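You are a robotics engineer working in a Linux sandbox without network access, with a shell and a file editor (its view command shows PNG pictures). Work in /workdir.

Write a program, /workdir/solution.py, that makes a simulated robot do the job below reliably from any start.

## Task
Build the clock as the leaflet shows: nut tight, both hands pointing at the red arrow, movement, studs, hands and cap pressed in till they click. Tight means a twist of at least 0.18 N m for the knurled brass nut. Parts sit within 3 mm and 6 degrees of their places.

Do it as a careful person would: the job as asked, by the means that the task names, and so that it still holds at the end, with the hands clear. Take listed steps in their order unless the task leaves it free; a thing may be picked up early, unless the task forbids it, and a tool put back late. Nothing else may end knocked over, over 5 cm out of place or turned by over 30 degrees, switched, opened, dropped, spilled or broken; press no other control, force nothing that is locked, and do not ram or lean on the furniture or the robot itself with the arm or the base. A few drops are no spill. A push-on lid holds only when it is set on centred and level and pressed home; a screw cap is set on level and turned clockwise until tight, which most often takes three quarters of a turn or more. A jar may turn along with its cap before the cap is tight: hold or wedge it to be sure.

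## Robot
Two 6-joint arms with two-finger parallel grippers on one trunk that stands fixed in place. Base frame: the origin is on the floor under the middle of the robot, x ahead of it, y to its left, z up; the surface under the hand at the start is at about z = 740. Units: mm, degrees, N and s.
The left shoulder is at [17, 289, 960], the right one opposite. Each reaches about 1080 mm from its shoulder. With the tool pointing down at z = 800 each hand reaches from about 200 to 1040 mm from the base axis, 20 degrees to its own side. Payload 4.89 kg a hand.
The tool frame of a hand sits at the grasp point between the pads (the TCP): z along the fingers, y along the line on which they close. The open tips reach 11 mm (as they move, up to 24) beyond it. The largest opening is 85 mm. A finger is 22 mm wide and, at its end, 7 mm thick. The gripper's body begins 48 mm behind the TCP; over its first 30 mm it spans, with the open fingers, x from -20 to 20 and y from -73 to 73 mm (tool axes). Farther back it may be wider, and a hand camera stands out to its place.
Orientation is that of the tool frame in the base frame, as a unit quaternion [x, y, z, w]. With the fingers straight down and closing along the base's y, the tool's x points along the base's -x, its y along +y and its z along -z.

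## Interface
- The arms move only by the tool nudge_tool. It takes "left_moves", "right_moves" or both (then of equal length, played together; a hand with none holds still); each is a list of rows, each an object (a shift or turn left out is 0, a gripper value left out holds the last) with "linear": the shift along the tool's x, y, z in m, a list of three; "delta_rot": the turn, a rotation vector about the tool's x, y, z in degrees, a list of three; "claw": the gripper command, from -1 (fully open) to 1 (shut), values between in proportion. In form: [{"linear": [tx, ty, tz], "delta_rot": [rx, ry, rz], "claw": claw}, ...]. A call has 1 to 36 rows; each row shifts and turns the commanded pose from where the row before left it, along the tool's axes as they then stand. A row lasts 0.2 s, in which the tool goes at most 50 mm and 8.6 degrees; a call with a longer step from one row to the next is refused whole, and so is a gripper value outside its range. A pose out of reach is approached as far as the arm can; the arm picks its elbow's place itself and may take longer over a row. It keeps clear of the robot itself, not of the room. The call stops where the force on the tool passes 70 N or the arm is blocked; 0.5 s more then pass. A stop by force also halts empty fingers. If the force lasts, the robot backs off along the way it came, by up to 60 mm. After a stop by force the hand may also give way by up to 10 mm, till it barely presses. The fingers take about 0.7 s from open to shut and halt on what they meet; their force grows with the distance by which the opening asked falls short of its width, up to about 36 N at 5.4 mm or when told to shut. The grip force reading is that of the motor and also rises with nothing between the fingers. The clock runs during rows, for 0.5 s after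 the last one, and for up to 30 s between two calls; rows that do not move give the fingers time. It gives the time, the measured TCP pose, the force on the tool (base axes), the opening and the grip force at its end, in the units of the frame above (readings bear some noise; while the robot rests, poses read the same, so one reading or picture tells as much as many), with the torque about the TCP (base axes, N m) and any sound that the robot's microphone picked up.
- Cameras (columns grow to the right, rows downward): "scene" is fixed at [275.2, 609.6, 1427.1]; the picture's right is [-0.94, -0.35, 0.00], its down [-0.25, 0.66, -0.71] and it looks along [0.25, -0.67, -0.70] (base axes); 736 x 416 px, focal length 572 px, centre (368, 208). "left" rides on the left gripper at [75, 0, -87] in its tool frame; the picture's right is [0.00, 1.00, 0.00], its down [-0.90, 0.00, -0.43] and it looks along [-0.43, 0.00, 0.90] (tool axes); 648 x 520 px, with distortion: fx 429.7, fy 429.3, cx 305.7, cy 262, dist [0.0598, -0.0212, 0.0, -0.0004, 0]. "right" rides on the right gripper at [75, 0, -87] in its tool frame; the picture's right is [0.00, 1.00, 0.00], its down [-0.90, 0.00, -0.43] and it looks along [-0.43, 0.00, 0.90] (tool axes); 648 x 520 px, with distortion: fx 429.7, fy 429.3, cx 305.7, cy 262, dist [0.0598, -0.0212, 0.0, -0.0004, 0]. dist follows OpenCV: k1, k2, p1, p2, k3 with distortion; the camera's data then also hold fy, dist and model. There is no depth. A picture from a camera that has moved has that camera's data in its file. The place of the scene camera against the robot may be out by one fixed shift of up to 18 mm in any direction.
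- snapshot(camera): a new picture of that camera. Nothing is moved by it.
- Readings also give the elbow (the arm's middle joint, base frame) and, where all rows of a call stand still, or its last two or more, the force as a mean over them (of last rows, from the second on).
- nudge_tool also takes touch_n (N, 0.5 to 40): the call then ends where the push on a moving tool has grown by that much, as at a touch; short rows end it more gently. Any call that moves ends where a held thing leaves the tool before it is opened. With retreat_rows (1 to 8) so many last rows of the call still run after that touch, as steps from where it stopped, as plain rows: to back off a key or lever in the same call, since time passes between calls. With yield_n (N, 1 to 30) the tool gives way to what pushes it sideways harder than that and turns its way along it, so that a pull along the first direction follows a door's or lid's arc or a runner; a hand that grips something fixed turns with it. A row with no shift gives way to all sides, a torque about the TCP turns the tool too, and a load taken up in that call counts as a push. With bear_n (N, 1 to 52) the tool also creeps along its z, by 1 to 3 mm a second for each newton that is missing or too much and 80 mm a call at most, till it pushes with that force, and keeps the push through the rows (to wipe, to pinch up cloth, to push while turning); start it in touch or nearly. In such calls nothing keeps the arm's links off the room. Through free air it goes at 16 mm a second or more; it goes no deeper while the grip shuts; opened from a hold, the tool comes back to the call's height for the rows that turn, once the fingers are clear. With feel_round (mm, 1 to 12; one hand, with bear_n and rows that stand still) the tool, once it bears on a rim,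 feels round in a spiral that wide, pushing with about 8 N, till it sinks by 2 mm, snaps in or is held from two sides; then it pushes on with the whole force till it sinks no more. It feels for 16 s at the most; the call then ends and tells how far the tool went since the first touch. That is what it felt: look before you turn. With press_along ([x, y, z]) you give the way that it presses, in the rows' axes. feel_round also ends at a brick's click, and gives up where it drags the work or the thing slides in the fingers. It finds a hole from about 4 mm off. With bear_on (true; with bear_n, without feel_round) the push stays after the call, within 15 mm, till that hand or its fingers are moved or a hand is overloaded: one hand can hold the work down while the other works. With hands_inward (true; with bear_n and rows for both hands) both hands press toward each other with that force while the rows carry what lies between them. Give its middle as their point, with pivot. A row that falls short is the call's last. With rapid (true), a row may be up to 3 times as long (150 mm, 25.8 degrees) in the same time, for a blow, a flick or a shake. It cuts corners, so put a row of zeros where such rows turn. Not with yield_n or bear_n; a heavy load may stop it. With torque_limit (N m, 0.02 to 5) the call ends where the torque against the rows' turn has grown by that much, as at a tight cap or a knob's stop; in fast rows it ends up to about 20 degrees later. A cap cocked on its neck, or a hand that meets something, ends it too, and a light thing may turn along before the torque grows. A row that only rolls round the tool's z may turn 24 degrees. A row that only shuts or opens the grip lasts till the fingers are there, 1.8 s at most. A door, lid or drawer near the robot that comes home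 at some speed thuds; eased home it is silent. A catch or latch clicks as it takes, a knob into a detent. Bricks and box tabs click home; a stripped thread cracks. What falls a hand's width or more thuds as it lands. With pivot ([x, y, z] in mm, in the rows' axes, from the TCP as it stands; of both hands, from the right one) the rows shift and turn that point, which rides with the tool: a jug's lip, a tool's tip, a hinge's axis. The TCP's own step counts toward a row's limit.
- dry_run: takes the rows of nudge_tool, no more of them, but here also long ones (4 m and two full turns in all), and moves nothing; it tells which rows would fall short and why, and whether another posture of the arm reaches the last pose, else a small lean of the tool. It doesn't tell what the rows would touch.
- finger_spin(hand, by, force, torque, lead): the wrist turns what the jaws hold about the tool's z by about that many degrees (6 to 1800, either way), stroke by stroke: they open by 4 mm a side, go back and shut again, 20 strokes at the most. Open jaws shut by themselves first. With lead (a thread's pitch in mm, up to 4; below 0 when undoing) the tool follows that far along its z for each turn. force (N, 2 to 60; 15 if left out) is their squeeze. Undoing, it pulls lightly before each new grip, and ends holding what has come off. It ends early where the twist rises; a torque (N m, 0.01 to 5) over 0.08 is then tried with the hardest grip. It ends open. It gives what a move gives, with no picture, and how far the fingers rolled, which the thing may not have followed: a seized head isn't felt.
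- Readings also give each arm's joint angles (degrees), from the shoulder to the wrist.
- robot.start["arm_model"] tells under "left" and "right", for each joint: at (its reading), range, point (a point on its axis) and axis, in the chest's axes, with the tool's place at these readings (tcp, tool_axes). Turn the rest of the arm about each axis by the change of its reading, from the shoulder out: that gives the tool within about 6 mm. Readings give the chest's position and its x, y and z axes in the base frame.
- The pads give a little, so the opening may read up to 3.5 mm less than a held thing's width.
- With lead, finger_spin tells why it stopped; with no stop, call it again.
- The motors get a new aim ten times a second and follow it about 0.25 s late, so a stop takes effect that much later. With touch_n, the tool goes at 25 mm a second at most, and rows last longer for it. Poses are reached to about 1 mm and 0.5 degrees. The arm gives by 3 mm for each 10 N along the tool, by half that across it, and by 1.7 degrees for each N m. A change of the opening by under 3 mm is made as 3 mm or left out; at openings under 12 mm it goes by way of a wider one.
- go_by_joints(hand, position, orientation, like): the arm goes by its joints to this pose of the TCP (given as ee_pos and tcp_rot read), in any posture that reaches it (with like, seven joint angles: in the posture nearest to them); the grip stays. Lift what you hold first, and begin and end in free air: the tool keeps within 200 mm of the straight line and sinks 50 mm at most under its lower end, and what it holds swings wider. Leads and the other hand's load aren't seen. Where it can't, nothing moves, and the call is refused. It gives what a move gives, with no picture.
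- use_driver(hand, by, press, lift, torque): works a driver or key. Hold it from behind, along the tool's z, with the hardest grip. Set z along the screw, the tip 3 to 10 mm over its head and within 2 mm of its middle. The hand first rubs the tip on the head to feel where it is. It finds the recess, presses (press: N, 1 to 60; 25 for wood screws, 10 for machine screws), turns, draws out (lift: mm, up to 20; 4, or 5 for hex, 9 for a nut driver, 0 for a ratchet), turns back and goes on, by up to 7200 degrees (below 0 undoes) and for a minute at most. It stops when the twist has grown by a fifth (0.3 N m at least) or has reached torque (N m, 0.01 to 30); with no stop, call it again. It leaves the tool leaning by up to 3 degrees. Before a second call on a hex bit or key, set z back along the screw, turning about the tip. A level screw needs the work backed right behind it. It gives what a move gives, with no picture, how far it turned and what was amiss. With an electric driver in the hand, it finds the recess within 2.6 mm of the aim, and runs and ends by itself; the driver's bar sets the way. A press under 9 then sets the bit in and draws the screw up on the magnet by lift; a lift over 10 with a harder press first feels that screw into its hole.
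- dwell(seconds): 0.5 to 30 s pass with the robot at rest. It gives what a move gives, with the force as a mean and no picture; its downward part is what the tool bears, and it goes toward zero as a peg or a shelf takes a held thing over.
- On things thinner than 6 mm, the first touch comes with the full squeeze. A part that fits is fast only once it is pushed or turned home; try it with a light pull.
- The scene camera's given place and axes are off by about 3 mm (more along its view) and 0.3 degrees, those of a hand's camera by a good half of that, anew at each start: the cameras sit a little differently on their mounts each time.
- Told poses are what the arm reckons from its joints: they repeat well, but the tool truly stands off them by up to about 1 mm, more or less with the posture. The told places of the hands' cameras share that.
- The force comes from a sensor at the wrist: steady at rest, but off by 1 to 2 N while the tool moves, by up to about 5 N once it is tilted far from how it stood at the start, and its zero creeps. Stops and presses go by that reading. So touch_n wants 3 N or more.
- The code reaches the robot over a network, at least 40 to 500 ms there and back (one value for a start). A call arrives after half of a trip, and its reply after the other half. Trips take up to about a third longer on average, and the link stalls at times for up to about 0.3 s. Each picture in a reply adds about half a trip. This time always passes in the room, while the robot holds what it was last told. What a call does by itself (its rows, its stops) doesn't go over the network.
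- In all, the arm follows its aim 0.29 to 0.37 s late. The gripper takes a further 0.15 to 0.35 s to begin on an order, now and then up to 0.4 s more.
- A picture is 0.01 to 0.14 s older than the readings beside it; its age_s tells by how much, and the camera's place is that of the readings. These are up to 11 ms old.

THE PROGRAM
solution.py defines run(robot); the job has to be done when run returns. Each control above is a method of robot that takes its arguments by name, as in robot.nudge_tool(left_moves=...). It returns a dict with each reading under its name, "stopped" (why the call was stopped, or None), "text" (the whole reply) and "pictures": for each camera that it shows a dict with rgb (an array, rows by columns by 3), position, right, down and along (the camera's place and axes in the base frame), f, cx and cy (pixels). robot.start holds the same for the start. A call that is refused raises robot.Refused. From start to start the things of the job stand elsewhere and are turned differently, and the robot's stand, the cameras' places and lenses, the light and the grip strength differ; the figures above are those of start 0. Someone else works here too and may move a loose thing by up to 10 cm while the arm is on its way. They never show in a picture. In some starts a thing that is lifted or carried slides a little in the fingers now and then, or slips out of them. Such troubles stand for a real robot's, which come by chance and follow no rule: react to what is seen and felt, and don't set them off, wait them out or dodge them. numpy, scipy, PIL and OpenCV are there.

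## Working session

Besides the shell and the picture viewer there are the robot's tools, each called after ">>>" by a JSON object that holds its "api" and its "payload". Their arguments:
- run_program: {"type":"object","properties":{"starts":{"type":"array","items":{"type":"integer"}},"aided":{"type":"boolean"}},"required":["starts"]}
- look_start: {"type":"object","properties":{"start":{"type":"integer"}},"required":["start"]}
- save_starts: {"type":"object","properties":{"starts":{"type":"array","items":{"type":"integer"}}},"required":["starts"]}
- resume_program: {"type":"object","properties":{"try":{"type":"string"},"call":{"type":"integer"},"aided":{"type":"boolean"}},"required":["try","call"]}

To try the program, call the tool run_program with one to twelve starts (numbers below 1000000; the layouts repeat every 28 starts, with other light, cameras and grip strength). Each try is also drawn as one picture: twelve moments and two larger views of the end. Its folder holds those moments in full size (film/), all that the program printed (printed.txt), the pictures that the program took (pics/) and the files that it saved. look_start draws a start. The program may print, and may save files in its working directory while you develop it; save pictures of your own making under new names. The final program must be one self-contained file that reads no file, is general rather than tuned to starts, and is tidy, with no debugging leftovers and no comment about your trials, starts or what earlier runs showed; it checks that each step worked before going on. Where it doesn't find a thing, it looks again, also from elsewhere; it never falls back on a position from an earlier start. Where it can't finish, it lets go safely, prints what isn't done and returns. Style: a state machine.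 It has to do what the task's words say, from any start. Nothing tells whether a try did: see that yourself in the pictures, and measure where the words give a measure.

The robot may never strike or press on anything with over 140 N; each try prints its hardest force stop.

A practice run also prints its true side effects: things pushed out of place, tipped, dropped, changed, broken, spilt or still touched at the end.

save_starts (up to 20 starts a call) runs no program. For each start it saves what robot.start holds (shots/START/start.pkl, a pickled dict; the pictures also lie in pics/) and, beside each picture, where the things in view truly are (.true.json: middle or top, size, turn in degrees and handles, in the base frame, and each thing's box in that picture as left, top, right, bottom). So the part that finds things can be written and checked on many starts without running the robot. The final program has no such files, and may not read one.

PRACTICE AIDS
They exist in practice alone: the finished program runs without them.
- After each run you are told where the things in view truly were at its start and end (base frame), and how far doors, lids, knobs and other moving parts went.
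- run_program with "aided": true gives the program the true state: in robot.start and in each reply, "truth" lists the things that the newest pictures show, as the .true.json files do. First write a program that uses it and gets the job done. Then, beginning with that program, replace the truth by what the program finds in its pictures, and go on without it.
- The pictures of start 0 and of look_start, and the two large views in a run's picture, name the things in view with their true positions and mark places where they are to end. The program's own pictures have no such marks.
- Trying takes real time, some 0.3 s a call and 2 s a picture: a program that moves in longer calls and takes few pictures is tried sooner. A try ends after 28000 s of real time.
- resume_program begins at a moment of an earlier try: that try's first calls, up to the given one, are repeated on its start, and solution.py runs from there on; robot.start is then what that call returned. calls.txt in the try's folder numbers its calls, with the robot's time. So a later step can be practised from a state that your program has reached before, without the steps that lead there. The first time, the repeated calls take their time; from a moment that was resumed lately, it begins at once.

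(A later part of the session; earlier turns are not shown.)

View /workdir/runs/033_start77/film.png

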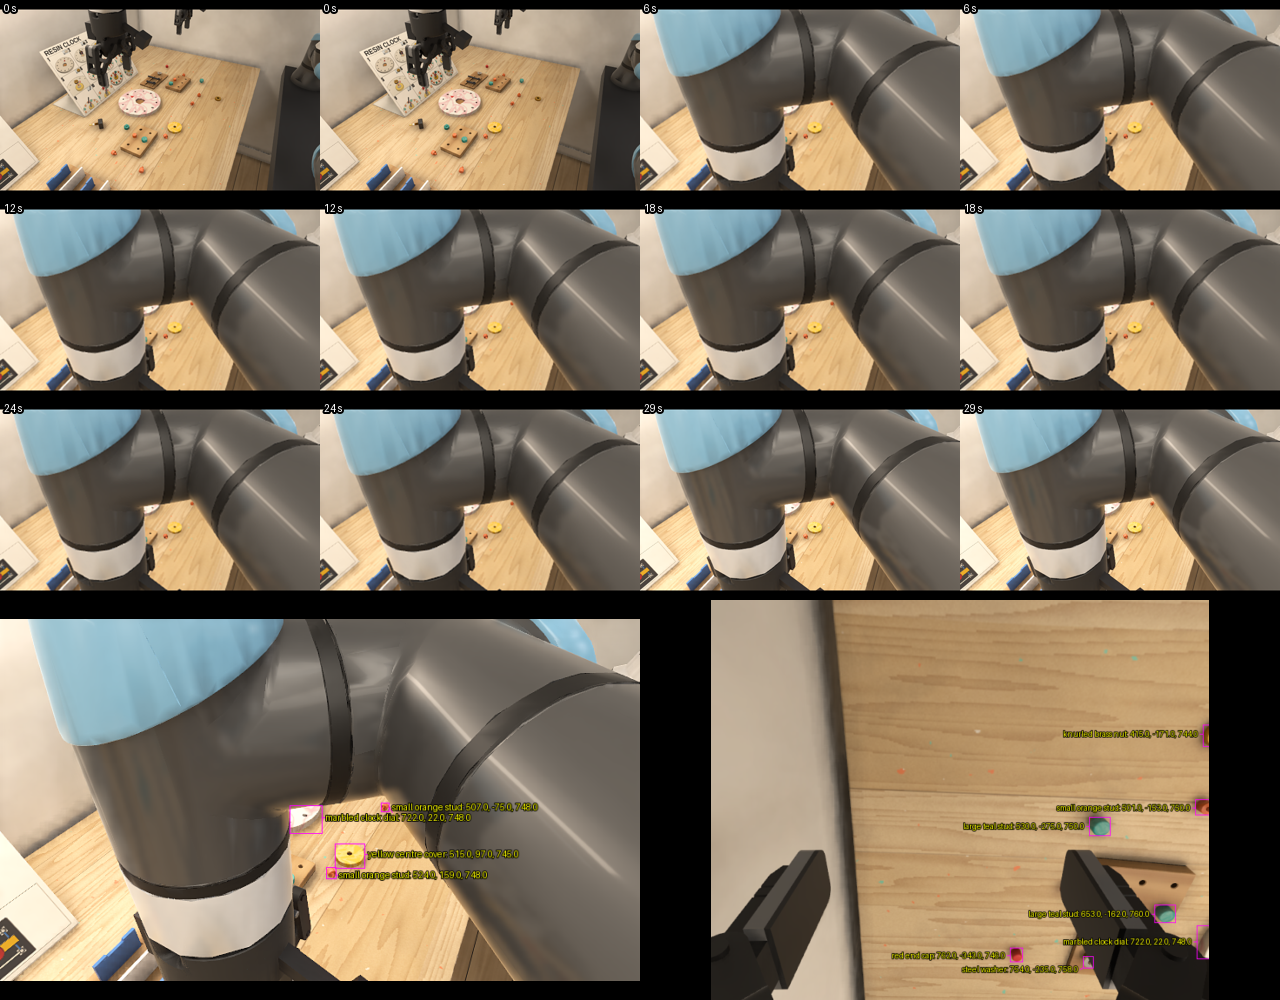

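```bash
cd /workdir && ls && cat build.sh && wc -l src/* && cat src/a_geometry.py src/e_motion.py
```

```text
__pycache__
aa.py
base.py
build.sh
cam.py
cl.py
cov.py
cov2.py
dev.py
dy.py
e1.py
ed.py
endv.py
exp
fix0left.pkl
ih.py
kin.py
lg.py
mont.py
nt.sh
om.py
pics
plan.py
pu.py
rp.py
rp2.py
runs
short.py
shots
show.py
slid.py
solution.py
src
start0
sv.py
t.py
tab.py
tr.sh
tw.py
v
#!/bin/bash
# build.sh [extra files]: dev build (RES="run call" replays a log first); build.sh final: without the harness
cd /workdir
if [ "$1" = final ]; then cat src/[a-y]*.py > solution.py; else cat src/[a-y]*.py "$@" src/z_dev.py > solution.py; fi
if [ -n "$RES" ]; then set -- $RES; sed -i "s/^_RESUME = None/_RESUME = ('$1', $2)/" solution.py; fi
python3 -m py_compile solution.py
   335 src/a_geometry.py
   325 src/b_vision.py
   140 src/c_dial.py
   281 src/d_bench.py
   247 src/e_motion.py
   276 src/f_plans.py
   452 src/g_job.py
    57 src/z_dev.py
  2113 total
"""Builds the resin clock in the order of its leaflet.

Lengths are in mm and angles in degrees, in the base frame unless said otherwise.
A pose is a 4 x 4 matrix. A part's z axis points up when it sits in the clock,
and its x axis then points at the dial's red arrow.
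"""
import itertools
from collections import namedtuple
from dataclasses import dataclass
from enum import Enum, auto
from functools import cached_property, lru_cache

import cv2
import numpy as np
from scipy.optimize import least_squares
from scipy.spatial import ConvexHull
from scipy.spatial.transform import Rotation

X, Y, Z = np.eye(3)
TABLE = 740.0
HANDS = ("left", "right")
SIDE = {"left": 1.0, "right": -1.0}
OTHER = {"left": "right", "right": "left"}


# ---------------------------------------------------------------- geometry

def unit(v):
    return np.asarray(v, float) / np.linalg.norm(v)


def turn(axis, degrees):
    return cv2.Rodrigues(np.asarray(axis, float) * np.radians(degrees))[0]


def turn_vector(matrix):
    return Rotation.from_matrix(matrix).as_rotvec(degrees=True)


def angle_between(a, b):
    return float(np.degrees(np.arccos(np.clip(unit(a) @ unit(b), -1, 1))))


def wrapped(degrees):
    return (degrees + 180.0) % 360.0 - 180.0


def heading(degrees):
    return np.array([np.cos(np.radians(degrees)), np.sin(np.radians(degrees)), 0.0])


def bearing(v):
    return float(np.degrees(np.arctan2(v[1], v[0])))


def frame(z, x):
    """The axes with this z, and with x as near to the given one as can be."""
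    z = unit(z)
    x = unit(x - z * (z @ x))
    return np.column_stack([x, np.cross(z, x), z])


def pose(position=(0, 0, 0), axes=None):
    out = np.eye(4)
    out[:3, 3] = position
    if axes is not None:
        out[:3, :3] = axes
    return out


def shifted(at, by):
    return pose(at[:3, 3] + by, at[:3, :3])


def carry(at, points):
    return np.asarray(points, float) @ at[:3, :3].T + at[:3, 3]


def inverse(at):
    return pose(-at[:3, :3].T @ at[:3, 3], at[:3, :3].T)


def level_distance(a, b):
    return float(np.hypot(a[0] - b[0], a[1] - b[1]))


def laid_on(own, seen, weights):
    """The pose on the table that brings its own points nearest to the places where they are seen."""
    own, seen = (np.array([complex(*point[:2]) for point in points]) for points in (own, seen))
    own_middle, seen_middle = np.average(own, weights=weights), np.average(seen, weights=weights)
    angle = np.angle(np.sum(weights * (seen - seen_middle) * np.conj(own - own_middle)))
    origin = seen_middle - own_middle * np.exp(1j * angle)
    return pose((origin.real, origin.imag, TABLE), turn(Z, np.degrees(angle)))


def lathe(*profile, sides=32):
    """Corner points of a convex turned piece with this (radius, z) profile."""
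    a = np.linspace(0, 2 * np.pi, sides, endpoint=False)
    return np.vstack([np.column_stack([r * np.cos(a), r * np.sin(a), np.full(sides, z)])
                      for r, z in profile])


def prism(outline, *levels):
    return np.array([(x, y, z) for z in levels for x, y in outline], float)


def block(xs, ys, zs):
    return np.array(list(itertools.product(xs, ys, zs)), float)


def face_planes(points):
    equations = ConvexHull(points).equations
    return equations[np.unique(equations.round(2), axis=0, return_index=True)[1]]


class Solid:
    """A convex body that may stand in the way of the fingers or of a camera."""

    def __init__(self, points):
        self.points = points
        self.low, self.high = points.min(0), points.max(0)

    @cached_property
    def faces(self):
        return face_planes(self.points)

    @cached_property
    def column(self):
        """The faces of the body together with all the room under it."""
        return face_planes(np.vstack([self.points, self.points * (1, 1, 0)]))

    def clearance(self, points, enough):
        """How far the nearest point stays from the body and the room under it, up to enough."""
        near = (points < self.high + enough).all(1) & (points[:, :2] > self.low[:2] - enough).all(1)
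        if not near.any():
            return enough
        return min(enough, float((points[near] @ self.column[:, :3].T + self.column[:, 3]).max(1).min()))

    def crossed(self, eye, ends):
        """Which of the lines from the eye to the ends pass through the body."""
        at_eye = self.faces[:, :3] @ eye + self.faces[:, 3]
        rates = (ends - eye) @ self.faces[:, :3].T
        shares = -at_eye / np.where(rates == 0, 1e-9, rates)
        return np.where(rates < 0, shares, 0).max(1) < np.where(rates >= 0, shares, 1).min(1).clip(max=1)


def clearance(points, solids, enough):
    return min([enough, points[:, 2].min() - TABLE] + [solid.clearance(points, enough) for solid in solids])


# ---------------------------------------------------------------- the kit

DIAL_RADIUS, DIAL_HEIGHT = 95.0, 16.0
HOLE_RING, HOLE_CHAMFER = 77.0, 1.2
HEAD, PIN = 12.0, 8.0
BUSH_TOP, SPINDLE_TOP = 39.0, 59.0
WASHER_BORE = 10.4
CASE_OUTLINE = [(18, -6), (18, 6), (6, 18), (-14, 18), (-18, 14), (-18, -14), (-14, -18), (6, -18)]


@dataclass(frozen=True, eq=False)
class Kind:
    """One sort of part. Its levels are taken along its own z axis."""
    name: str
    colour: str
    pieces: tuple           # convex, the main one first
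    width: float            # of the round piece that it is set in by
    tips: tuple             # levels on it that the finger tips may reach, the best first
    seat: float             # its level over the dial's foot in the finished clock
    straddle: float         # the opening at which the finger tips bear on its top
    handle: float = None    # the level up to which a hand covers it that passes it on
    pin: float = 0.0
    clicks: bool = True
    keyed: bool = False

    @cached_property
    def points(self):
        return np.vstack(self.pieces)

    @cached_property
    def top(self):
        return float(self.pieces[0][:, 2].max())

    @cached_property
    def middle(self):
        return self.top / 2

    @cached_property
    def radius(self):
        return float(np.hypot(*self.pieces[0][:, :2].T).max())

    @cached_property
    def size(self):
        return float(np.linalg.norm(self.points - Z * self.middle, axis=1).max())


def stud(name, colour, width, pin):
    r, p = width / 2, pin / 2
    pieces = (lathe((r - 0.3, 0), (r, 0.4), (r, HEAD - 1.5), (r - 1.2, HEAD), sides=24),
              lathe((p, 0), (p, 0.8 - PIN), (p - 0.7, -PIN), sides=16))
    return Kind(name, colour, pieces, width, (2.5,), DIAL_HEIGHT, 0.0, handle=-1.5, pin=pin)


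def clock_hand(name, width, blade, length, seat, straddle):
    tip = [(length - blade / 2 + blade / 2 * np.cos(a), blade / 2 * np.sin(a))
           for a in np.linspace(-np.pi / 2, np.pi / 2, 9)]
    pieces = (lathe((width / 2, 0), (width / 2, 7), sides=24),
              prism([(0, blade / 2), (0, -blade / 2)] + tip, 2, 4.8))
    return Kind(name, "dark", pieces, width, (1.5,), seat, straddle, keyed=True)


MOVEMENT = Kind("movement", "works",
                (prism(CASE_OUTLINE, 0.2, 16), lathe((4.4, 16), (4.4, 32), sides=16),
                 lathe((2.1, 39.5), (2.1, 52), sides=12)),
                9.0, (19.0,), 7.0, 14.0, handle=14.0, keyed=True)
COVER = Kind("cover", "yellow", (lathe((28.5, 0), (28.5, 9.2), (27.7, 10), sides=48),),
             57.0, (2.5,), 17.0, 24.0, clicks=False)
WASHER = Kind("washer", "steel", (lathe((12, 0), (12, 3)),), 24.0, (-3.0, 0.7), 27.0, 14.0, clicks=False)
NUT = Kind("nut", "brass", (lathe((14, 0), (14, 8)),), 28.0, (1.5,), 30.0, 16.0, clicks=False)
TEAL = stud("teal stud", "teal", 21.0, 8.6)
ORANGE = stud("orange stud", "orange", 15.6, 6.3)
HOUR = clock_hand("hour hand", 17.0, 10.0, 45.5, 38.5, 10.0)
MINUTE = clock_hand("minute hand", 14.2, 8.0, 66.0, 46.5, 7.0)
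CAP = Kind("cap", "red", (lathe((7.8, 0), (7.8, 11.5), (6.6, 13), sides=24),),
           15.6, (2.0,), 53.5, 0.0, handle=5.0)
KINDS = (COVER, MOVEMENT, TEAL, ORANGE, CAP, NUT, HOUR, MINUTE, WASHER)


@dataclass(eq=False)
class Part:
    kind: Kind
    pose: np.ndarray
    misfit: float = 0.0

    @property
    def middle(self):
        return carry(self.pose, Z * self.kind.middle)

    @property
    def axis(self):
        return self.pose[:3, 2]

    @property
    def tilt(self):
        return angle_between(self.axis, Z)

    @property
    def points(self):
        return carry(self.pose, self.kind.points)

    @property
    def pieces(self):
        return [carry(self.pose, piece) for piece in self.kind.pieces]

    @cached_property
    def solids(self):
        return [Solid(piece) for piece in self.pieces]


def hole_places(dial):
    """The twelve stud holes at the dial's top, clockwise from the arrow."""
    return carry(dial, [HOLE_RING * heading(-30 * k) + DIAL_HEIGHT * Z for k in range(12)])


def hole_kind(k):
    return TEAL if k % 3 == 0 else ORANGE


class Step(namedtuple("Step", "kind hole", defaults=(None,))):
    """One part of the leaflet: on the spindle, or in a stud hole."""

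    def seat(self, dial):
        place = 0 * Z if self.hole is None else HOLE_RING * heading(-30 * self.hole)
        return dial @ pose(place + self.kind.seat * Z)

    @property
    def entry(self):
        """How far over its seat the part may first touch something."""
        if self.hole is not None:
            return PIN
        return DIAL_HEIGHT - MOVEMENT.seat if self.kind is MOVEMENT else SPINDLE_TOP - self.kind.seat

    def __str__(self):
        return self.kind.name + ("" if self.hole is None else f" at {self.hole or 12} o'clock")


LEAFLET = ([Step(kind) for kind in (MOVEMENT, COVER, WASHER, NUT)]
           + [Step(kind, k) for kind in (TEAL, ORANGE) for k in range(12) if hole_kind(k) is kind]
           + [Step(kind) for kind in (HOUR, MINUTE, CAP)])


# ---------------------------------------------------------------- the gripper

CAMERA_PLACE, CAMERA_AXIS = np.array([75.0, 0.0, -87.0]), unit([-0.43, 0.0, 0.9])
FINGER_HALF_WIDTH = 11.0
FULL_GAP = 85.0


def tip_reach(gap):
    """How far the finger tips stand beyond the TCP at this opening."""
    return float(np.sqrt(57.15 ** 2 - (gap / 2 - 6) ** 2) - 32.85)


def finger_pieces(gap):
    """Convex pieces that cover the fingers, in tool axes; each has its far face's corners first."""
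    tip, g = tip_reach(gap), gap / 2

    def face(half_width, inner, outer, z):
        return block((-half_width, half_width), (inner, outer), (z,))

    pad = np.vstack([face(11, g, g + 7.2, tip), face(11, g, g + 7.2, tip - 38)])
    back = np.vstack([face(8, g + 5, g + 14.5, tip - 4), face(14, g + 1, g + 20, tip - 36)])
    links = np.vstack([face(14, g + 1, g + 42, tip - 36), face(20, min(g, 8), 80, -52)])
    return [piece * (1, sign, 1) for sign in (1, -1) for piece in (pad, back, links)]


def skin(corners, counts):
    """A net of points on the faces of a piece with eight corners."""
    shares = np.array(list(itertools.product(*(np.linspace(0, 1, n) for n in counts))))
    shares = shares[((shares == 0) | (shares == 1)).any(1)]
    weights = [np.prod(np.where(corner, shares, 1 - shares), axis=1) for corner in block(*[(0, 1)] * 3)]
    return np.transpose(weights) @ corners


@lru_cache(maxsize=None)
def gripper_points(gap):
    """Points on the fingers, the gripper's body and its camera, in tool axes."""
    fingers = [skin(piece, counts) for piece, counts in zip(finger_pieces(gap), [(7, 7, 2), (7, 5, 3), (3, 3, 6)] * 2)]
    camera = skin(block((-25, 25), (-28, 28), (-25, 22)) + CAMERA_PLACE, (4, 4, 3))
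    return np.vstack(fingers + [camera, lathe((42, -75), (45, -120), (50, -180), sides=12)])


def tool_axes(yaw, lean=0.0):
    """Fingers down, the camera behind them as seen along the yaw, the tips leaning ahead."""
    return turn(Z, yaw) @ turn(Y, -lean) @ np.diag([-1.0, 1.0, -1.0])


# ---------------------------------------------------------------- the arms

ROW_SHIFT, ROW_TURN, ROW_ROLL, MOST_ROWS = 46.0, 8.3, 23.5, 36
TRAVEL_HEIGHT = 850
ARM_GIVE = 0.65     # mm for each newton


class Trouble(Exception):
    """A step didn't work out; the job goes on from a new look at the table."""


class Arm:
    """Kinematics of one arm, from the model that the robot gives."""

    JOINTS = [0, 1, 3, 4, 5, 6]

    def __init__(self, model, chest):
        self.zero = np.array(model["at"], float)[self.JOINTS]
        self.limits = np.array(model["range"], float)[self.JOINTS] + (6, -6)
        self.limits[2, 0] = 14.0
        self.limits[4] = 18.0, 162.0
        self.points = carry(chest, model["point"])[self.JOINTS]
        self.axes = np.array([unit(chest[:3, :3] @ model["axis"][j]) for j in self.JOINTS])
        tool_x, _, tool_z = np.array(model["tool_axes"], float)
        self.tool = chest @ pose(model["tcp"], frame(tool_z, tool_x))

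    def forward(self, angles):
        """The tool's pose, and a point and the axis of each joint."""
        chain, points, axes = np.eye(4), [], []
        for point, axis, angle in zip(self.points, self.axes, angles - self.zero):
            points.append(carry(chain, point))
            axes.append(chain[:3, :3] @ axis)
            spin = turn(axis, angle)
            chain = chain @ pose(point - spin @ point, spin)
        return chain @ self.tool, np.array(points), np.array(axes)

    def solve(self, goal):
        """Joint angles for the pose, in the posture of the start, or None if it is out of reach."""
        angles = self.zero.copy()
        for whole in (False, True):
            for _ in range(25):
                at, points, axes = self.forward(angles)
                if whole:
                    askew = cv2.Rodrigues(goal[:3, :3] @ at[:3, :3].T)[0].ravel()
                else:
                    askew = np.cross(at[:3, 2], goal[:3, 2])
                error = np.r_[goal[:3, 3] - at[:3, 3], 400 * askew]
                if np.linalg.norm(error) < (0.5 if whole else 10.0):
                    break
                slopes = np.vstack([np.cross(axes, at[:3, 3] - points).T, 400 * axes.T])
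                change = np.degrees(np.linalg.solve(slopes.T @ slopes + 200 * np.eye(6), slopes.T @ error))
                angles += change * min(1.0, 25 / np.abs(change).max())
            else:
                return None
            roll = bearing(at[:3, :3].T @ goal[:3, 0]) * np.sign(axes[5] @ at[:3, 2])
            angles[5] = wrapped(angles[5] + (0 if whole else roll))
        return angles if np.all((angles > self.limits[:, 0]) & (angles < self.limits[:, 1])) else None

    def reaches(self, *goals):
        return all(self.solve(goal) is not None for goal in goals)

    def roll_range(self, angles):
        """How far the tool can roll about its z from these joint angles, back and ahead."""
        return np.sort((self.limits[5] - angles[5]) * np.sign(self.axes[5] @ self.tool[:3, 2])) + (6, -6)

    def outward(self, place):
        """The bearing of a place from the arm's base."""
        return bearing(place - self.points[0])


def claw_for(gap):
    return float(np.clip(1 - 2 * gap / FULL_GAP, -1, 1))


def between(a, b, share):
    spin = turn(turn_vector(a[:3, :3].T @ b[:3, :3]), share)
    return pose(a[:3, 3] + share * (b[:3, 3] - a[:3, 3]), a[:3, :3] @ spin)


def row_count(a, b, shift=ROW_SHIFT):
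    """How many rows it takes from one pose to the other, not rounded."""
    return max(np.linalg.norm(b[:3, 3] - a[:3, 3]) / shift,
               np.linalg.norm(turn_vector(a[:3, :3].T @ b[:3, :3])) / ROW_TURN)


def straight(a, b, shift=ROW_SHIFT):
    n = max(1, int(np.ceil(row_count(a, b, shift))))
    return [between(a, b, (i + 1) / n) for i in range(n)]


def screwed(start, degrees, pitch=0.0):
    """Poses that roll the tool about its z, and advance it along that by the pitch for each turn."""
    n = max(1, int(np.ceil(abs(degrees) / ROW_ROLL)))
    return [start @ pose(angle / 360 * pitch * Z, turn(Z, angle)) for angle in degrees * np.arange(1, n + 1) / n]


class Rig:
    """The robot's hands and cameras. It keeps the pose that each hand was last told to take."""

    def __init__(self, robot):
        self.robot, self.readings = robot, dict(robot.start)
        chest = pose(robot.start["chest position"], np.array(robot.start["chest axes"], float).T)
        self.arms = {hand: Arm(robot.start["arm_model"][hand], chest) for hand in HANDS}
        self.aim = {hand: self.tool(hand) for hand in HANDS}
        self.aim_age = dict.fromkeys(HANDS, 5)
        self.mount = {hand: np.zeros(6) for hand in HANDS}
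        self.wood = dict.fromkeys(HANDS)
        self.clicks = 0

    def tool(self, hand):
        return pose(self.readings[hand + "_ee_pos"], Rotation.from_quat(self.readings[hand + "_tcp_rot"]).as_matrix())

    def angles(self, hand):
        return np.array(self.readings[hand + "_joint angles"], float)[Arm.JOINTS]

    def gap(self, hand):
        return self.readings[hand + "_finger_gap"]

    def squeeze(self, hand):
        return self.readings[hand + "_grasp_force"]

    def height_over(self, hand, goal):
        return self.tool(hand)[2, 3] - goal[2, 3]

    def twist(self, hand):
        """The torque on the tool about the vertical."""
        return self.readings[hand + "_torque"][2]

    def call(self, control, **arguments):
        try:
            reply = getattr(self.robot, control)(**arguments)
        except self.robot.Refused as refusal:
            raise Trouble(f"{control} was refused: {refusal}") from None
        self.readings.update(reply)
        self.clicks += any(line.startswith("heard") and "snap" in line for line in reply["text"].splitlines())
        return reply

    def snapshot(self, hand):
        picture = self.call("snapshot", camera=hand)["pictures"][hand]
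        view = View(picture, hand, self.tool(hand), self.gap(hand), self.wood[hand])
        view.correct(self.mount[hand])
        self.wood[hand] = view.wood
        return view

    def forget_aim(self, hand, age=0):
        self.aim[hand], self.aim_age[hand] = self.tool(hand), age

    def follow(self, paths, gap=None, **options):
        """Plays lists of poses, a row each, and tells why the call stopped early, if it did."""
        length = max(map(len, paths.values()))
        for first in range(0, length, MOST_ROWS):
            moves = {}
            for hand, path in paths.items():
                moves[hand + "_moves"] = rows = []
                for i in range(first, min(length, first + MOST_ROWS)):
                    goal = path[min(i, len(path) - 1)]
                    step = inverse(self.aim[hand]) @ goal
                    rows.append({"linear": (step[:3, 3] / 1000).round(7).tolist(),
                                 "delta_rot": turn_vector(step[:3, :3]).round(5).tolist()})
                    self.aim[hand] = goal
                if gap is not None and first == 0:
                    rows[0]["claw"] = claw_for(gap)
            stopped = self.call("nudge_tool", **moves, **options)["stopped"]
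            for hand in paths:
                self.reconcile(hand, bool(stopped), "bear_n" in options)
            if stopped:
                return stopped
        return None

    def reconcile(self, hand, stopped, crept):
        """After a stop the aim starts anew at the reading, and then settles over the next moves."""
        if stopped or crept or row_count(self.aim[hand], self.tool(hand), 25.0) > 0.25:
            self.forget_aim(hand, int(stopped))
        else:
            self.aim_age[hand] += 1
            self.aim[hand] = between(self.aim[hand], self.tool(hand), 1 / min(self.aim_age[hand], 8))

    def grip(self, hand, gap):
        self.call("nudge_tool", **{hand + "_moves": [{"claw": claw_for(gap)}]})
        return self.gap(hand)

    def slide(self, hand, goal, shift=ROW_SHIFT, **options):
        return self.follow({hand: straight(self.aim[hand], goal, shift)}, **options)

    def rise(self, hand, height):
        return self.slide(hand, shifted(self.aim[hand], height * Z), 20.0)

    def touch(self, hand, goal, force=5.0, shift=5.0):
        """Goes slowly to the goal, or till the tool meets something; tells how far it stays short."""
        self.slide(hand, goal, shift, touch_n=force)
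        return float((goal[:3, 3] - self.tool(hand)[:3, 3]) @ unit(goal[:3, 2]))

    def push(self, hand, force):
        """Pushes straight down till the force is reached, and eases off."""
        self.touch(hand, shifted(self.aim[hand], -(ARM_GIVE * force + 6) * Z), force, 1.5)

    def feel_in(self, hand, force, width):
        """Feels round for the hole under the held part, and pushes it in with this force."""
        down = self.aim[hand][:3, :3].T @ -Z
        self.follow({hand: [self.aim[hand]] * 4}, bear_n=force, press_along=down.round(4).tolist(), feel_round=width)

    def route(self, hand, goal, height):
        """A way to the goal in three legs: up to the height, across with the wrist turning evenly, and down."""
        arm, start = self.arms[hand], self.aim[hand]
        above_start = shifted(start, Z * max(0.0, height - start[2, 3]))
        above_goal = shifted(goal, Z * max(0.0, height - goal[2, 3]))
        first, last = self.angles(hand), arm.solve(goal)
        if last is None:
            raise Trouble(f"the {hand} hand can't reach {goal[:3, 3].round()}")
        askew = [inverse(arm.forward(q)[0]) @ at for q, at in ((first, start), (last, goal))]

        def on_the_way(share, lag):
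            turned = arm.forward(first + share * (last - first))[0] @ between(*askew, share)
            return pose(between(above_start, above_goal, share ** lag)[:3, 3], turned[:3, :3])

        # Where the arm would have to stretch too far, the shift lags behind the turn.
        lag = 1 if arm.reaches(*(on_the_way(share, 1) for share in (0.25, 0.5, 0.75))) else 3
        n = max(1, int(np.ceil(max(row_count(above_start, above_goal), np.abs(last - first)[3:].max() / 12))))
        while True:
            across = [on_the_way(share, lag) for share in np.arange(1, n + 1) / n]
            longest = max(row_count(a, b) for a, b in zip([above_start] + across, across))
            if longest < 1.02:
                break
            n = max(n + 1, int(n * longest))
        up = straight(start, above_start) + [above_start] if height > start[2, 3] + 1 else []
        down = [above_goal] + straight(above_goal, goal) if height > goal[2, 3] + 1 else []
        return up, across, down

    def safe_route(self, hand, goal, solids, load):
        """The lowest way to the goal on which the gripper and its load keep off the solids."""
        points = np.vstack([gripper_points(round(self.gap(hand))), load])
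        far = level_distance(self.aim[hand][:3, 3], goal[:3, 3]) > 130
        for height in range(TRAVEL_HEIGHT if far else TRAVEL_HEIGHT - 50, 1060, 25):
            up, across, down = self.route(hand, goal, height)
            start = up[-1] if up else self.aim[hand]
            swept = [between(a, b, share) for a, b in zip([start] + across, across) for share in (0.33, 0.67, 1)]
            if all(clearance(carry(at, points), solids, 12.0) > 11 for at in swept):
                break
        return up + across + down

    def travel(self, goals, solids, load=(0 * Z,), gap=None):
        """Takes hands to poses in free air; the load is given by its points in tool axes."""
        stopped = self.follow({hand: self.safe_route(hand, goal, solids, load) for hand, goal in goals.items()}, gap)
        if any(row_count(self.tool(hand), goal, 16.0) > 0.5 for hand, goal in goals.items()):
            raise Trouble(f"a move fell short: {(stopped or 'out of reach').split(';')[0]}")
```

```bash
cd /workdir && cat src/g_job.py
```

```text
# ---------------------------------------------------------------- the job

PARK = {hand: pose((400.0, SIDE[hand] * 560.0, 1020.0), tool_axes(0)) for hand in HANDS}
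LOOKOUTS = ((400.0, 240.0, -15.0), (560.0, 240.0, -12.0), (710.0, 370.0, -5.0), (690.0, 165.0, -5.0))   # x, y, lean
THREAD_PITCH, TIGHT, AIMED_TWIST = 1.5, 0.18, 0.27
PUSHES = (14.0, 21.0, 30.0)
EMPTY_GAP, WEAK_GRIP = 1.3, 36.0
TRIES_PER_STEP = 20


class State(Enum):
    SURVEY = auto()
    CALIBRATE = auto()
    CHOOSE = auto()
    LOOK = auto()
    PICK = auto()
    HAND_OVER = auto()
    SET_ASIDE = auto()
    SET_IN = auto()
    TIGHTEN = auto()
    CHECK = auto()
    PRESS = auto()
    INSPECT = auto()
    RECOVER = auto()
    FINISH = auto()
    DONE = auto()


class Job:
    """The state machine. Each state has a method of its name, which returns the next state."""

    def __init__(self, robot):
        self.rig, self.bench = Rig(robot), Bench()
        self.planner = Planner(self.rig, self.bench)
        self.uncalibrated = list(HANDS)
        self.surveys, self.tries = 0, dict.fromkeys(LEAFLET + [None], 0)
        self.views, self.grasp = [], None
        self.hand, self.held, self.held_gap = HANDS[0], None, 0.0
        self.unchecked, self.clicks_before = False, 0
        self.faults = []

    def run(self):
        state = State.SURVEY
        while state is not State.DONE:
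            if state in (State.CHOOSE, State.RECOVER):
                self.tries[self.step] += 1
                state = state if self.tries[self.step] <= TRIES_PER_STEP else State.FINISH
            try:
                state = getattr(self, state.name.lower())()
            except Trouble as trouble:
                print(f"{self.step or 'inspection'}: {trouble}")
                state = State.DONE if state is State.FINISH else State.RECOVER

    @property
    def step(self):
        return next((step for step in LEAFLET if step not in self.bench.done), None)

    @property
    def clicked(self):
        return self.rig.clicks > self.clicks_before

    # ------------------------------------------------------------ finding things

    def survey(self):
        """Both hands look over their halves of the table, from other places each time."""
        outward = (0.0, -35.0, 45.0)[self.surveys % 3]
        self.surveys += 1
        self.views = []
        self.park(self.hand, OTHER[self.hand])
        for x, y, lean in LOOKOUTS:
            axes = tool_axes(0, lean)
            self.rig.travel({hand: pose((x, SIDE[hand] * (y + outward), 1130.0) - axes @ CAMERA_PLACE, axes)
                             for hand in HANDS}, self.bench.solids(), gap=FULL_GAP)
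            self.views += [self.rig.snapshot(hand) for hand in HANDS]
        self.go("right", pose((590.0, 0.0, 1040.0), tool_axes(0, -12)))
        self.views.append(self.rig.snapshot("right"))
        self.find_dial(self.views)
        if self.uncalibrated:
            return State.CALIBRATE
        self.bench.take_stock(self.views)
        return State.CHOOSE

    def calibrate(self):
        """Measures how each hand's camera sits on its mount, from the dial's holes."""
        top = carry(self.bench.dial, DIAL_HEIGHT * Z)
        while self.uncalibrated:
            hand, views = self.uncalibrated[-1], []
            outward = self.rig.arms[hand].outward(top) / 2
            for yaw, lean, distance in ((-45, 0, 250), (0, 18, 230), (45, 0, 250)):
                axes = tool_axes(outward + yaw, lean)
                self.go(hand, pose(top - axes @ (distance * CAMERA_AXIS + CAMERA_PLACE), axes))
                views.append(self.rig.snapshot(hand))
            self.find_dial(views)
            fix = mount_error(self.bench.dial, views)
            if fix is None:
                raise Trouble(f"the {hand} camera doesn't show the dial's holes well")
            self.rig.mount[self.uncalibrated.pop()] = fix
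            self.views += views
        for view in self.views:
            view.correct(self.rig.mount[view.hand])
        self.find_dial(self.views[-6:])
        self.bench.take_stock(self.views)
        return State.CHOOSE

    def choose(self):
        """Settles which hand goes for which part. One that isn't in sight may have fallen into its seat."""
        if self.step is None:
            return State.INSPECT
        if not self.unchecked:
            self.grasp = self.planner.errand(self.step)
            if self.grasp is not None:
                self.hand = self.grasp.hand
                return State.LOOK
            if self.tries[self.step] <= 2:
                raise Trouble("none is in sight that can be grasped")
        return State.TIGHTEN if self.step.kind is NUT else State.PRESS

    def look(self):
        """Takes two close pictures of the part, and plans the grasp anew from them."""
        hand, part = self.hand, self.grasp.part
        self.views = []
        for slant in (42.0, 8.0):
            tool = self.planner.viewpoint(hand, part.middle, slant, 175.0, [part])
            if tool is not None:
                self.go(hand, tool, FULL_GAP)
                self.views.append(self.rig.snapshot(hand))
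        found = self.bench.look_closer(part, self.views) if self.views else part
        if found is None:
            raise Trouble(f"the {part.kind.name} isn't where it was seen")
        self.bench.refresh(found, self.views)
        grasp = self.planner.grasp(hand, self.step, found)
        if grasp is None or grasp.cost > self.grasp.cost + 15 or self.bench.topmost(found) is not found:
            return State.CHOOSE
        self.grasp = grasp
        return State.PICK

    # ------------------------------------------------------------ moving parts

    def pick(self):
        """Checks from just above that the part is still there, grasps it and lifts it."""
        hand, grasp, rig = self.hand, self.grasp, self.rig
        self.go(hand, shifted(grasp.tool, STAND_OFF * Z), grasp.opening)
        part = self.bench.adjust(grasp.part, self.views + [rig.snapshot(hand)])
        if part.misfit > GOOD_FIT + 0.1:
            raise Trouble(f"the {part.kind.name} has been moved")
        tool = part.pose @ inverse(grasp.part.pose) @ grasp.tool
        rig.slide(hand, shifted(tool, 30 * Z))
        self.bench.misses.append(part.middle)
        short = rig.touch(hand, tool)
        if short > 2.5:
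            raise Trouble(f"the fingers met something {short:.0f} mm too early")
        if rig.readings["stopped"]:
            rig.rise(hand, 0.8)
        narrowest = EMPTY_GAP if grasp.use is Use.SET_ASIDE else grasp.width - 3.6
        if not narrowest < rig.grip(hand, 0.0) < grasp.width + 2.5:
            raise Trouble(f"the fingers closed to {rig.gap(hand):.0f} mm, not to {grasp.width:.0f} mm")
        self.bench.misses.pop()
        self.bench.loose.remove(grasp.part)
        self.held, self.held_gap = held_by(rig.tool(hand), part), rig.gap(hand)
        rig.rise(hand, STAND_OFF)
        self.check_hold()
        return {Use.SET_IN: State.SET_IN, Use.PASS_ON: State.HAND_OVER, Use.SET_ASIDE: State.SET_ASIDE}[grasp.use]

    def hand_over(self):
        """The other hand takes the part by its top, so that it can set it in from above."""
        giver, taker, kind, rig = self.hand, OTHER[self.hand], self.held.kind, self.rig
        meeting = self.planner.meeting(giver, self.step, self.held)
        if meeting is None:
            return State.SET_ASIDE
        giving, taking = meeting
        planned = Part(kind, giving @ self.held.pose)
        self.go(giver, giving)
        rig.travel({taker: shifted(taking, 110 * planned.axis)}, self.bench.solids(), gap=kind.width + 16)
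        rig.slide(taker, shifted(taking, STAND_OFF * planned.axis))
        self.check_hold()
        part = self.held_part_in(rig.snapshot(taker))
        short = rig.touch(taker, part.pose @ inverse(planned.pose) @ taking, 6.0)
        if short > 2.5 or not -3.6 < rig.grip(taker, 0.0) - kind.width < 2.5:
            rig.grip(taker, kind.width + 16)
            rig.slide(taker, shifted(taking, 110 * planned.axis))
            raise Trouble("the other hand didn't get hold of it")
        rig.grip(giver, self.held_gap + 14)
        self.hand, self.held, self.held_gap = taker, held_by(rig.tool(taker), part), rig.gap(taker)
        rig.slide(taker, shifted(rig.aim[taker], 40 * planned.axis), 20.0)
        rig.follow({hand: straight(rig.aim[hand], rig.aim[hand] @ pose(-45 * Z)) for hand in HANDS})
        self.park(giver)
        self.check_hold()
        return State.SET_IN

    def set_aside(self):
        """Puts the held part down on a free spot, where it is easier to get at."""
        hand, rig = self.hand, self.rig
        tool = self.planner.free_spot(hand, self.held)
        self.go(hand, shifted(tool, 40 * Z))
        self.check_hold()
        rig.touch(hand, shifted(tool, -6 * Z), 4.0, 4.0)
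        self.bench.loose.append(Part(self.held.kind, rig.tool(hand) @ self.held.pose))
        self.let_go()
        return State.CHOOSE

    def set_in(self):
        """Lowers the held part into its seat, and pushes it home if it is one that clicks."""
        hand, step, rig = self.hand, self.step, self.rig
        kind, self.clicks_before = step.kind, rig.clicks
        for width in (2.0, 3.5, 5.0):
            seat = self.sight_seat()
            if seat is None:
                return State.SET_ASIDE
            above = shifted(seat, (step.entry + 8) * Z)
            rig.follow({hand: straight(rig.aim[hand], above, 20.0) + [above]})
            self.check_hold()
            proud = max(0.0, tip_reach(kind.width) - self.held.pose[2, 3]) if kind is WASHER else 0.0
            goal = shifted(seat, (BUSH_TOP - NUT.seat if kind is NUT else proud) * Z)
            rig.touch(hand, shifted(goal, -6 * Z), 7.0, 2.5)
            self.check_hold()
            if kind in (HOUR, MINUTE):
                self.aim_blade()
            if 2.5 < rig.height_over(hand, goal) < step.entry + 5:
                rig.feel_in(hand, PUSHES[1] if kind.clicks else 9.0, width)
            if kind.clicks and rig.height_over(hand, goal) < 4:
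                self.push_home()
            if self.clicked or rig.height_over(hand, goal) < 3.5:
                self.unchecked = True
                self.let_go()
                return State.TIGHTEN if kind is NUT else State.CHECK
            rig.rise(hand, step.entry + 10)
        raise Trouble("it doesn't go into its seat")

    def tighten(self):
        """Runs the nut down its thread stroke by stroke, and then turns it on while reading the twist."""
        rig = self.rig
        left = self.feel_top()
        if not -2 < left < BUSH_TOP - NUT.seat + 3:
            self.unchecked = False
            raise Trouble("it isn't on its thread")
        hand = self.hand
        rig.rise(hand, 3.0)
        for _ in range(16):
            ahead = self.take_nut(left)
            before, pushed = rig.tool(hand)[2, 3], rig.aim[hand] @ pose(1.5 * Z)
            stiff = rig.follow({hand: [pushed] * 2 + screwed(pushed, ahead, THREAD_PITCH * (left > 1))}, torque_limit=0.12)
            left -= before - rig.tool(hand)[2, 3]
            if stiff and left > 3.5:
                rig.follow({hand: screwed(rig.aim[hand], rig.arms[hand].roll_range(rig.angles(hand))[0])})
            elif stiff and self.twist_nut():
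                self.let_go()
                return State.PRESS
        raise Trouble("it doesn't get tight")

    # ------------------------------------------------------------ checking

    def check(self):
        """A part counts as done where it has clicked, if it is one that clicks, and shows in its seat."""
        step, view = self.step, self.rig.snapshot(self.hand)
        self.locate_dial(view)
        part = self.bench.in_seat(step, [view])
        if part is None or step.kind.clicks and not self.clicked:
            return State.PRESS
        return self.accept()

    def press(self):
        """Feels with the finger tips how high the part sits, and presses one that clicks home."""
        step, rig = self.step, self.rig
        high = self.feel_top()
        if step.kind.clicks and -2 < high < min(step.entry, 8.0) - 1:
            before = rig.tool(self.hand)
            self.clicks_before = rig.clicks
            self.push_home()
            high += rig.height_over(self.hand, before)
        rig.rise(self.hand, 55.0)
        if not -2.5 < high < 1.5:
            self.unchecked = False
            raise Trouble(f"the finger tips find its seat {high:+.0f} mm off its height")
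        return self.accept()

    def inspect(self):
        """Looks at the finished clock from two sides; studs or a cap that are missing are set in again."""
        top, views = carry(self.bench.dial, DIAL_HEIGHT * Z), []
        hand = "left" if top[1] > 0 else "right"
        for yaw in (-40, 40):
            axes = tool_axes(self.rig.arms[hand].outward(top) / 2 + yaw)
            self.go(hand, pose(top - axes @ (280 * CAMERA_AXIS + CAMERA_PLACE), axes), FULL_GAP)
            views.append(self.rig.snapshot(hand))
        self.find_dial(views)
        for step in LEAFLET:
            if step.kind.pin or step.kind is CAP:
                if self.bench.in_seat(step, views) is None:
                    self.bench.done.remove(step)
                    self.unchecked = True
                    return State.CHOOSE
        self.faults = [f"the {step} is {abs(askew):.0f} degrees off the arrow" for step in (Step(HOUR), Step(MINUTE))
                       for askew in [self.bench.askew(step, views)] if abs(askew) > 6]
        return State.FINISH

    def recover(self):
        """Gets the hands clear, puts down what is still held, and starts over from a new survey."""
        self.get_clear()
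        return State.SURVEY

    def finish(self):
        """Leaves the hands empty and clear of the clock, and tells what isn't done."""
        missing = [str(step) for step in LEAFLET if step not in self.bench.done] + self.faults
        print("Not done: " + ", ".join(missing) if missing else "The clock is built.")
        self.get_clear()
        self.park(*HANDS)
        return State.DONE

    # ------------------------------------------------------------ shared moves

    def park(self, *hands):
        for hand in hands:
            if row_count(self.rig.aim[hand], PARK[hand]) > 0.5:
                self.rig.travel({hand: PARK[hand]}, self.bench.solids())

    def go(self, hand, goal, gap=None):
        """Takes a hand to a pose through free air, once the other one is out of the way."""
        self.park(OTHER[hand])
        self.rig.travel({hand: goal}, self.bench.solids(), self.held.points if self.held else [0 * Z], gap)

    def get_clear(self):
        rig = self.rig
        self.held_gap = rig.gap(self.hand)
        if self.held_gap < EMPTY_GAP:
            self.held = None
        for hand in HANDS:
            rig.forget_aim(hand)
            if rig.aim[hand][2, 3] < TRAVEL_HEIGHT - 10:
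                if self.held is None and rig.squeeze(hand) > 3:
                    rig.grip(hand, rig.gap(hand) + 8)
                rig.rise(hand, min(60.0, TRAVEL_HEIGHT - rig.aim[hand][2, 3]))
        if self.held is not None:
            self.set_aside()

    def check_hold(self):
        if self.rig.gap(self.hand) < EMPTY_GAP:
            raise Trouble("it slipped out of the fingers")
        if abs(self.rig.gap(self.hand) - self.held_gap) > 1.5:
            raise Trouble("it has shifted in the fingers")

    def let_go(self):
        self.rig.grip(self.hand, max(self.rig.gap(self.hand), self.held.kind.width if self.held else 0) + 10)
        self.held = None
        self.rig.rise(self.hand, 55.0)

    def accept(self):
        seat = self.step.seat(self.bench.dial)
        self.bench.loose = [part for part in self.bench.loose if np.linalg.norm(part.pose[:3, 3] - seat[:3, 3]) > 6]
        self.bench.done.append(self.step)
        self.unchecked = False
        return State.CHOOSE

    def find_dial(self, views):
        known = self.bench.dial
        dial = find_dial(views, self.bench.filled, bearing(known[:3, 0]) if self.bench.done else None)
        if dial is None:
            raise Trouble("the dial isn't in sight")
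        self.bench.dial = dial

    def locate_dial(self, view):
        """Corrects the dial's pose from a close view, and tells whether it shows there."""
        for slack in (3.0, 7.0):
            dial = refine_dial(self.bench.dial, [view], self.bench.filled, slack)
            if dial is not None:
                self.bench.dial = dial
                return True
        return False

    def held_part_in(self, view):
        """The held part where the view shows it, as it may have slid or turned in the fingers."""
        tool = self.rig.tool(self.hand)
        part = Part(self.held.kind, tool @ self.held.pose)
        fingers = [] if view.hand == self.hand else [carry(tool, piece) for piece in finger_pieces(self.rig.gap(self.hand))]
        return self.bench.fit_held(part, view, tool, fingers)

    def sight_seat(self):
        """From over the seat, measures the dial and the held part; gives the tool's pose for seating it."""
        hand, step, rig = self.hand, self.step, self.rig
        for height in (HOVER, HOVER + 15, HOVER + 60):
            planned = self.planner.seat(hand, step, self.held, (step.kind.width + 10,))
            if planned is None:
                return None
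            aside = 45 * planned[:3, 1] * np.sign(-planned[0, 1] or 1) if step.kind in (NUT, MINUTE) else 0 * Z
            self.go(hand, shifted(planned, (step.entry + height) * Z + aside))
            self.check_hold()
            view = rig.snapshot(hand)
            if self.locate_dial(view):
                self.held = Part(step.kind, inverse(view.tool) @ self.held_part_in(view).pose)
                seat = seating(step, self.bench.dial, self.held, planned)
                if row_count(planned, seat) < 3:
                    return seat
        raise Trouble("the dial isn't where it was")

    def push_home(self):
        """Pushes harder and harder, till the part clicks."""
        for force in PUSHES:
            if not self.clicked:
                self.rig.push(self.hand, force)

    def aim_blade(self):
        """Turns a clock hand that touches the spindle till it points at the arrow."""
        hand, rig = self.hand, self.rig
        part = self.held_part_in(rig.snapshot(hand))
        askew = wrapped(bearing(part.pose[:3, 0]) - bearing(self.bench.dial[:3, 0]))
        if abs(askew) > 1.5:
            rig.slide(hand, moved_by(rig.aim[hand], part.pose[:3, 3], np.r_[0, 0, 0, -askew * Z]))

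    def feel_top(self):
        """How far over its proper height the finger tips meet the top of the step's part."""
        step, rig = self.step, self.rig
        self.hand, tool = self.planner.pressing(step, self.hand)
        self.go(self.hand, shifted(tool, 50 * Z), step.kind.straddle)
        before = self.bench.dial
        self.locate_dial(rig.snapshot(self.hand))
        tool = self.bench.dial @ inverse(before) @ tool
        rig.slide(self.hand, shifted(tool, 25 * Z))
        return rig.touch(self.hand, shifted(tool, -4 * Z), 4.0) - 4

    def take_nut(self, left):
        """Winds the open hand back and grips the nut, which has so far left to go; gives the roll ahead."""
        hand, rig = self.hand, self.rig
        rig.grip(hand, NUT.width + 10)
        level = NUT.seat + max(left, 0.0) + 2.5 + tip_reach(NUT.width)
        start = pose(carry(self.bench.dial, level * Z), frame(-Z, rig.aim[hand][:3, 0]))
        back, ahead = rig.arms[hand].roll_range(rig.angles(hand))
        rig.follow({hand: straight(rig.aim[hand], start, 10.0) + screwed(start, back)})
        if abs(rig.grip(hand, 0.0) - NUT.width) > 3.6:
            raise Trouble("the fingers don't find the nut")
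        return ahead - back

    def twist_nut(self):
        """Turns the seated nut on in small steps, bearing down so that the dial holds; tells whether it is tight."""
        hand, rig = self.hand, self.rig
        self.take_nut(0.0)
        rig.slide(hand, rig.aim[hand] @ pose(2.5 * Z))
        zero = rig.twist(hand)
        slowly = [rig.aim[hand] @ pose(axes=turn(Z, angle)) for angle in range(2, 73, 2)]
        tight = bool(rig.follow({hand: slowly}, torque_limit=TIGHT + 0.02))
        for _ in range(10):
            rig.follow({hand: [rig.aim[hand] @ pose(axes=turn(Z, 4))] * 3})
            tight = tight or rig.twist(hand) - zero > TIGHT
            if rig.twist(hand) - zero > AIMED_TWIST:
                return True
        if rig.squeeze(hand) < WEAK_GRIP:
            # The pads slip on the knurl before that, and drag the nut farthest in one quick sweep.
            rig.follow({hand: screwed(rig.aim[hand], min(180.0, rig.arms[hand].roll_range(rig.angles(hand))[1]))})
        return tight


def run(robot):
    Job(robot).run()
```

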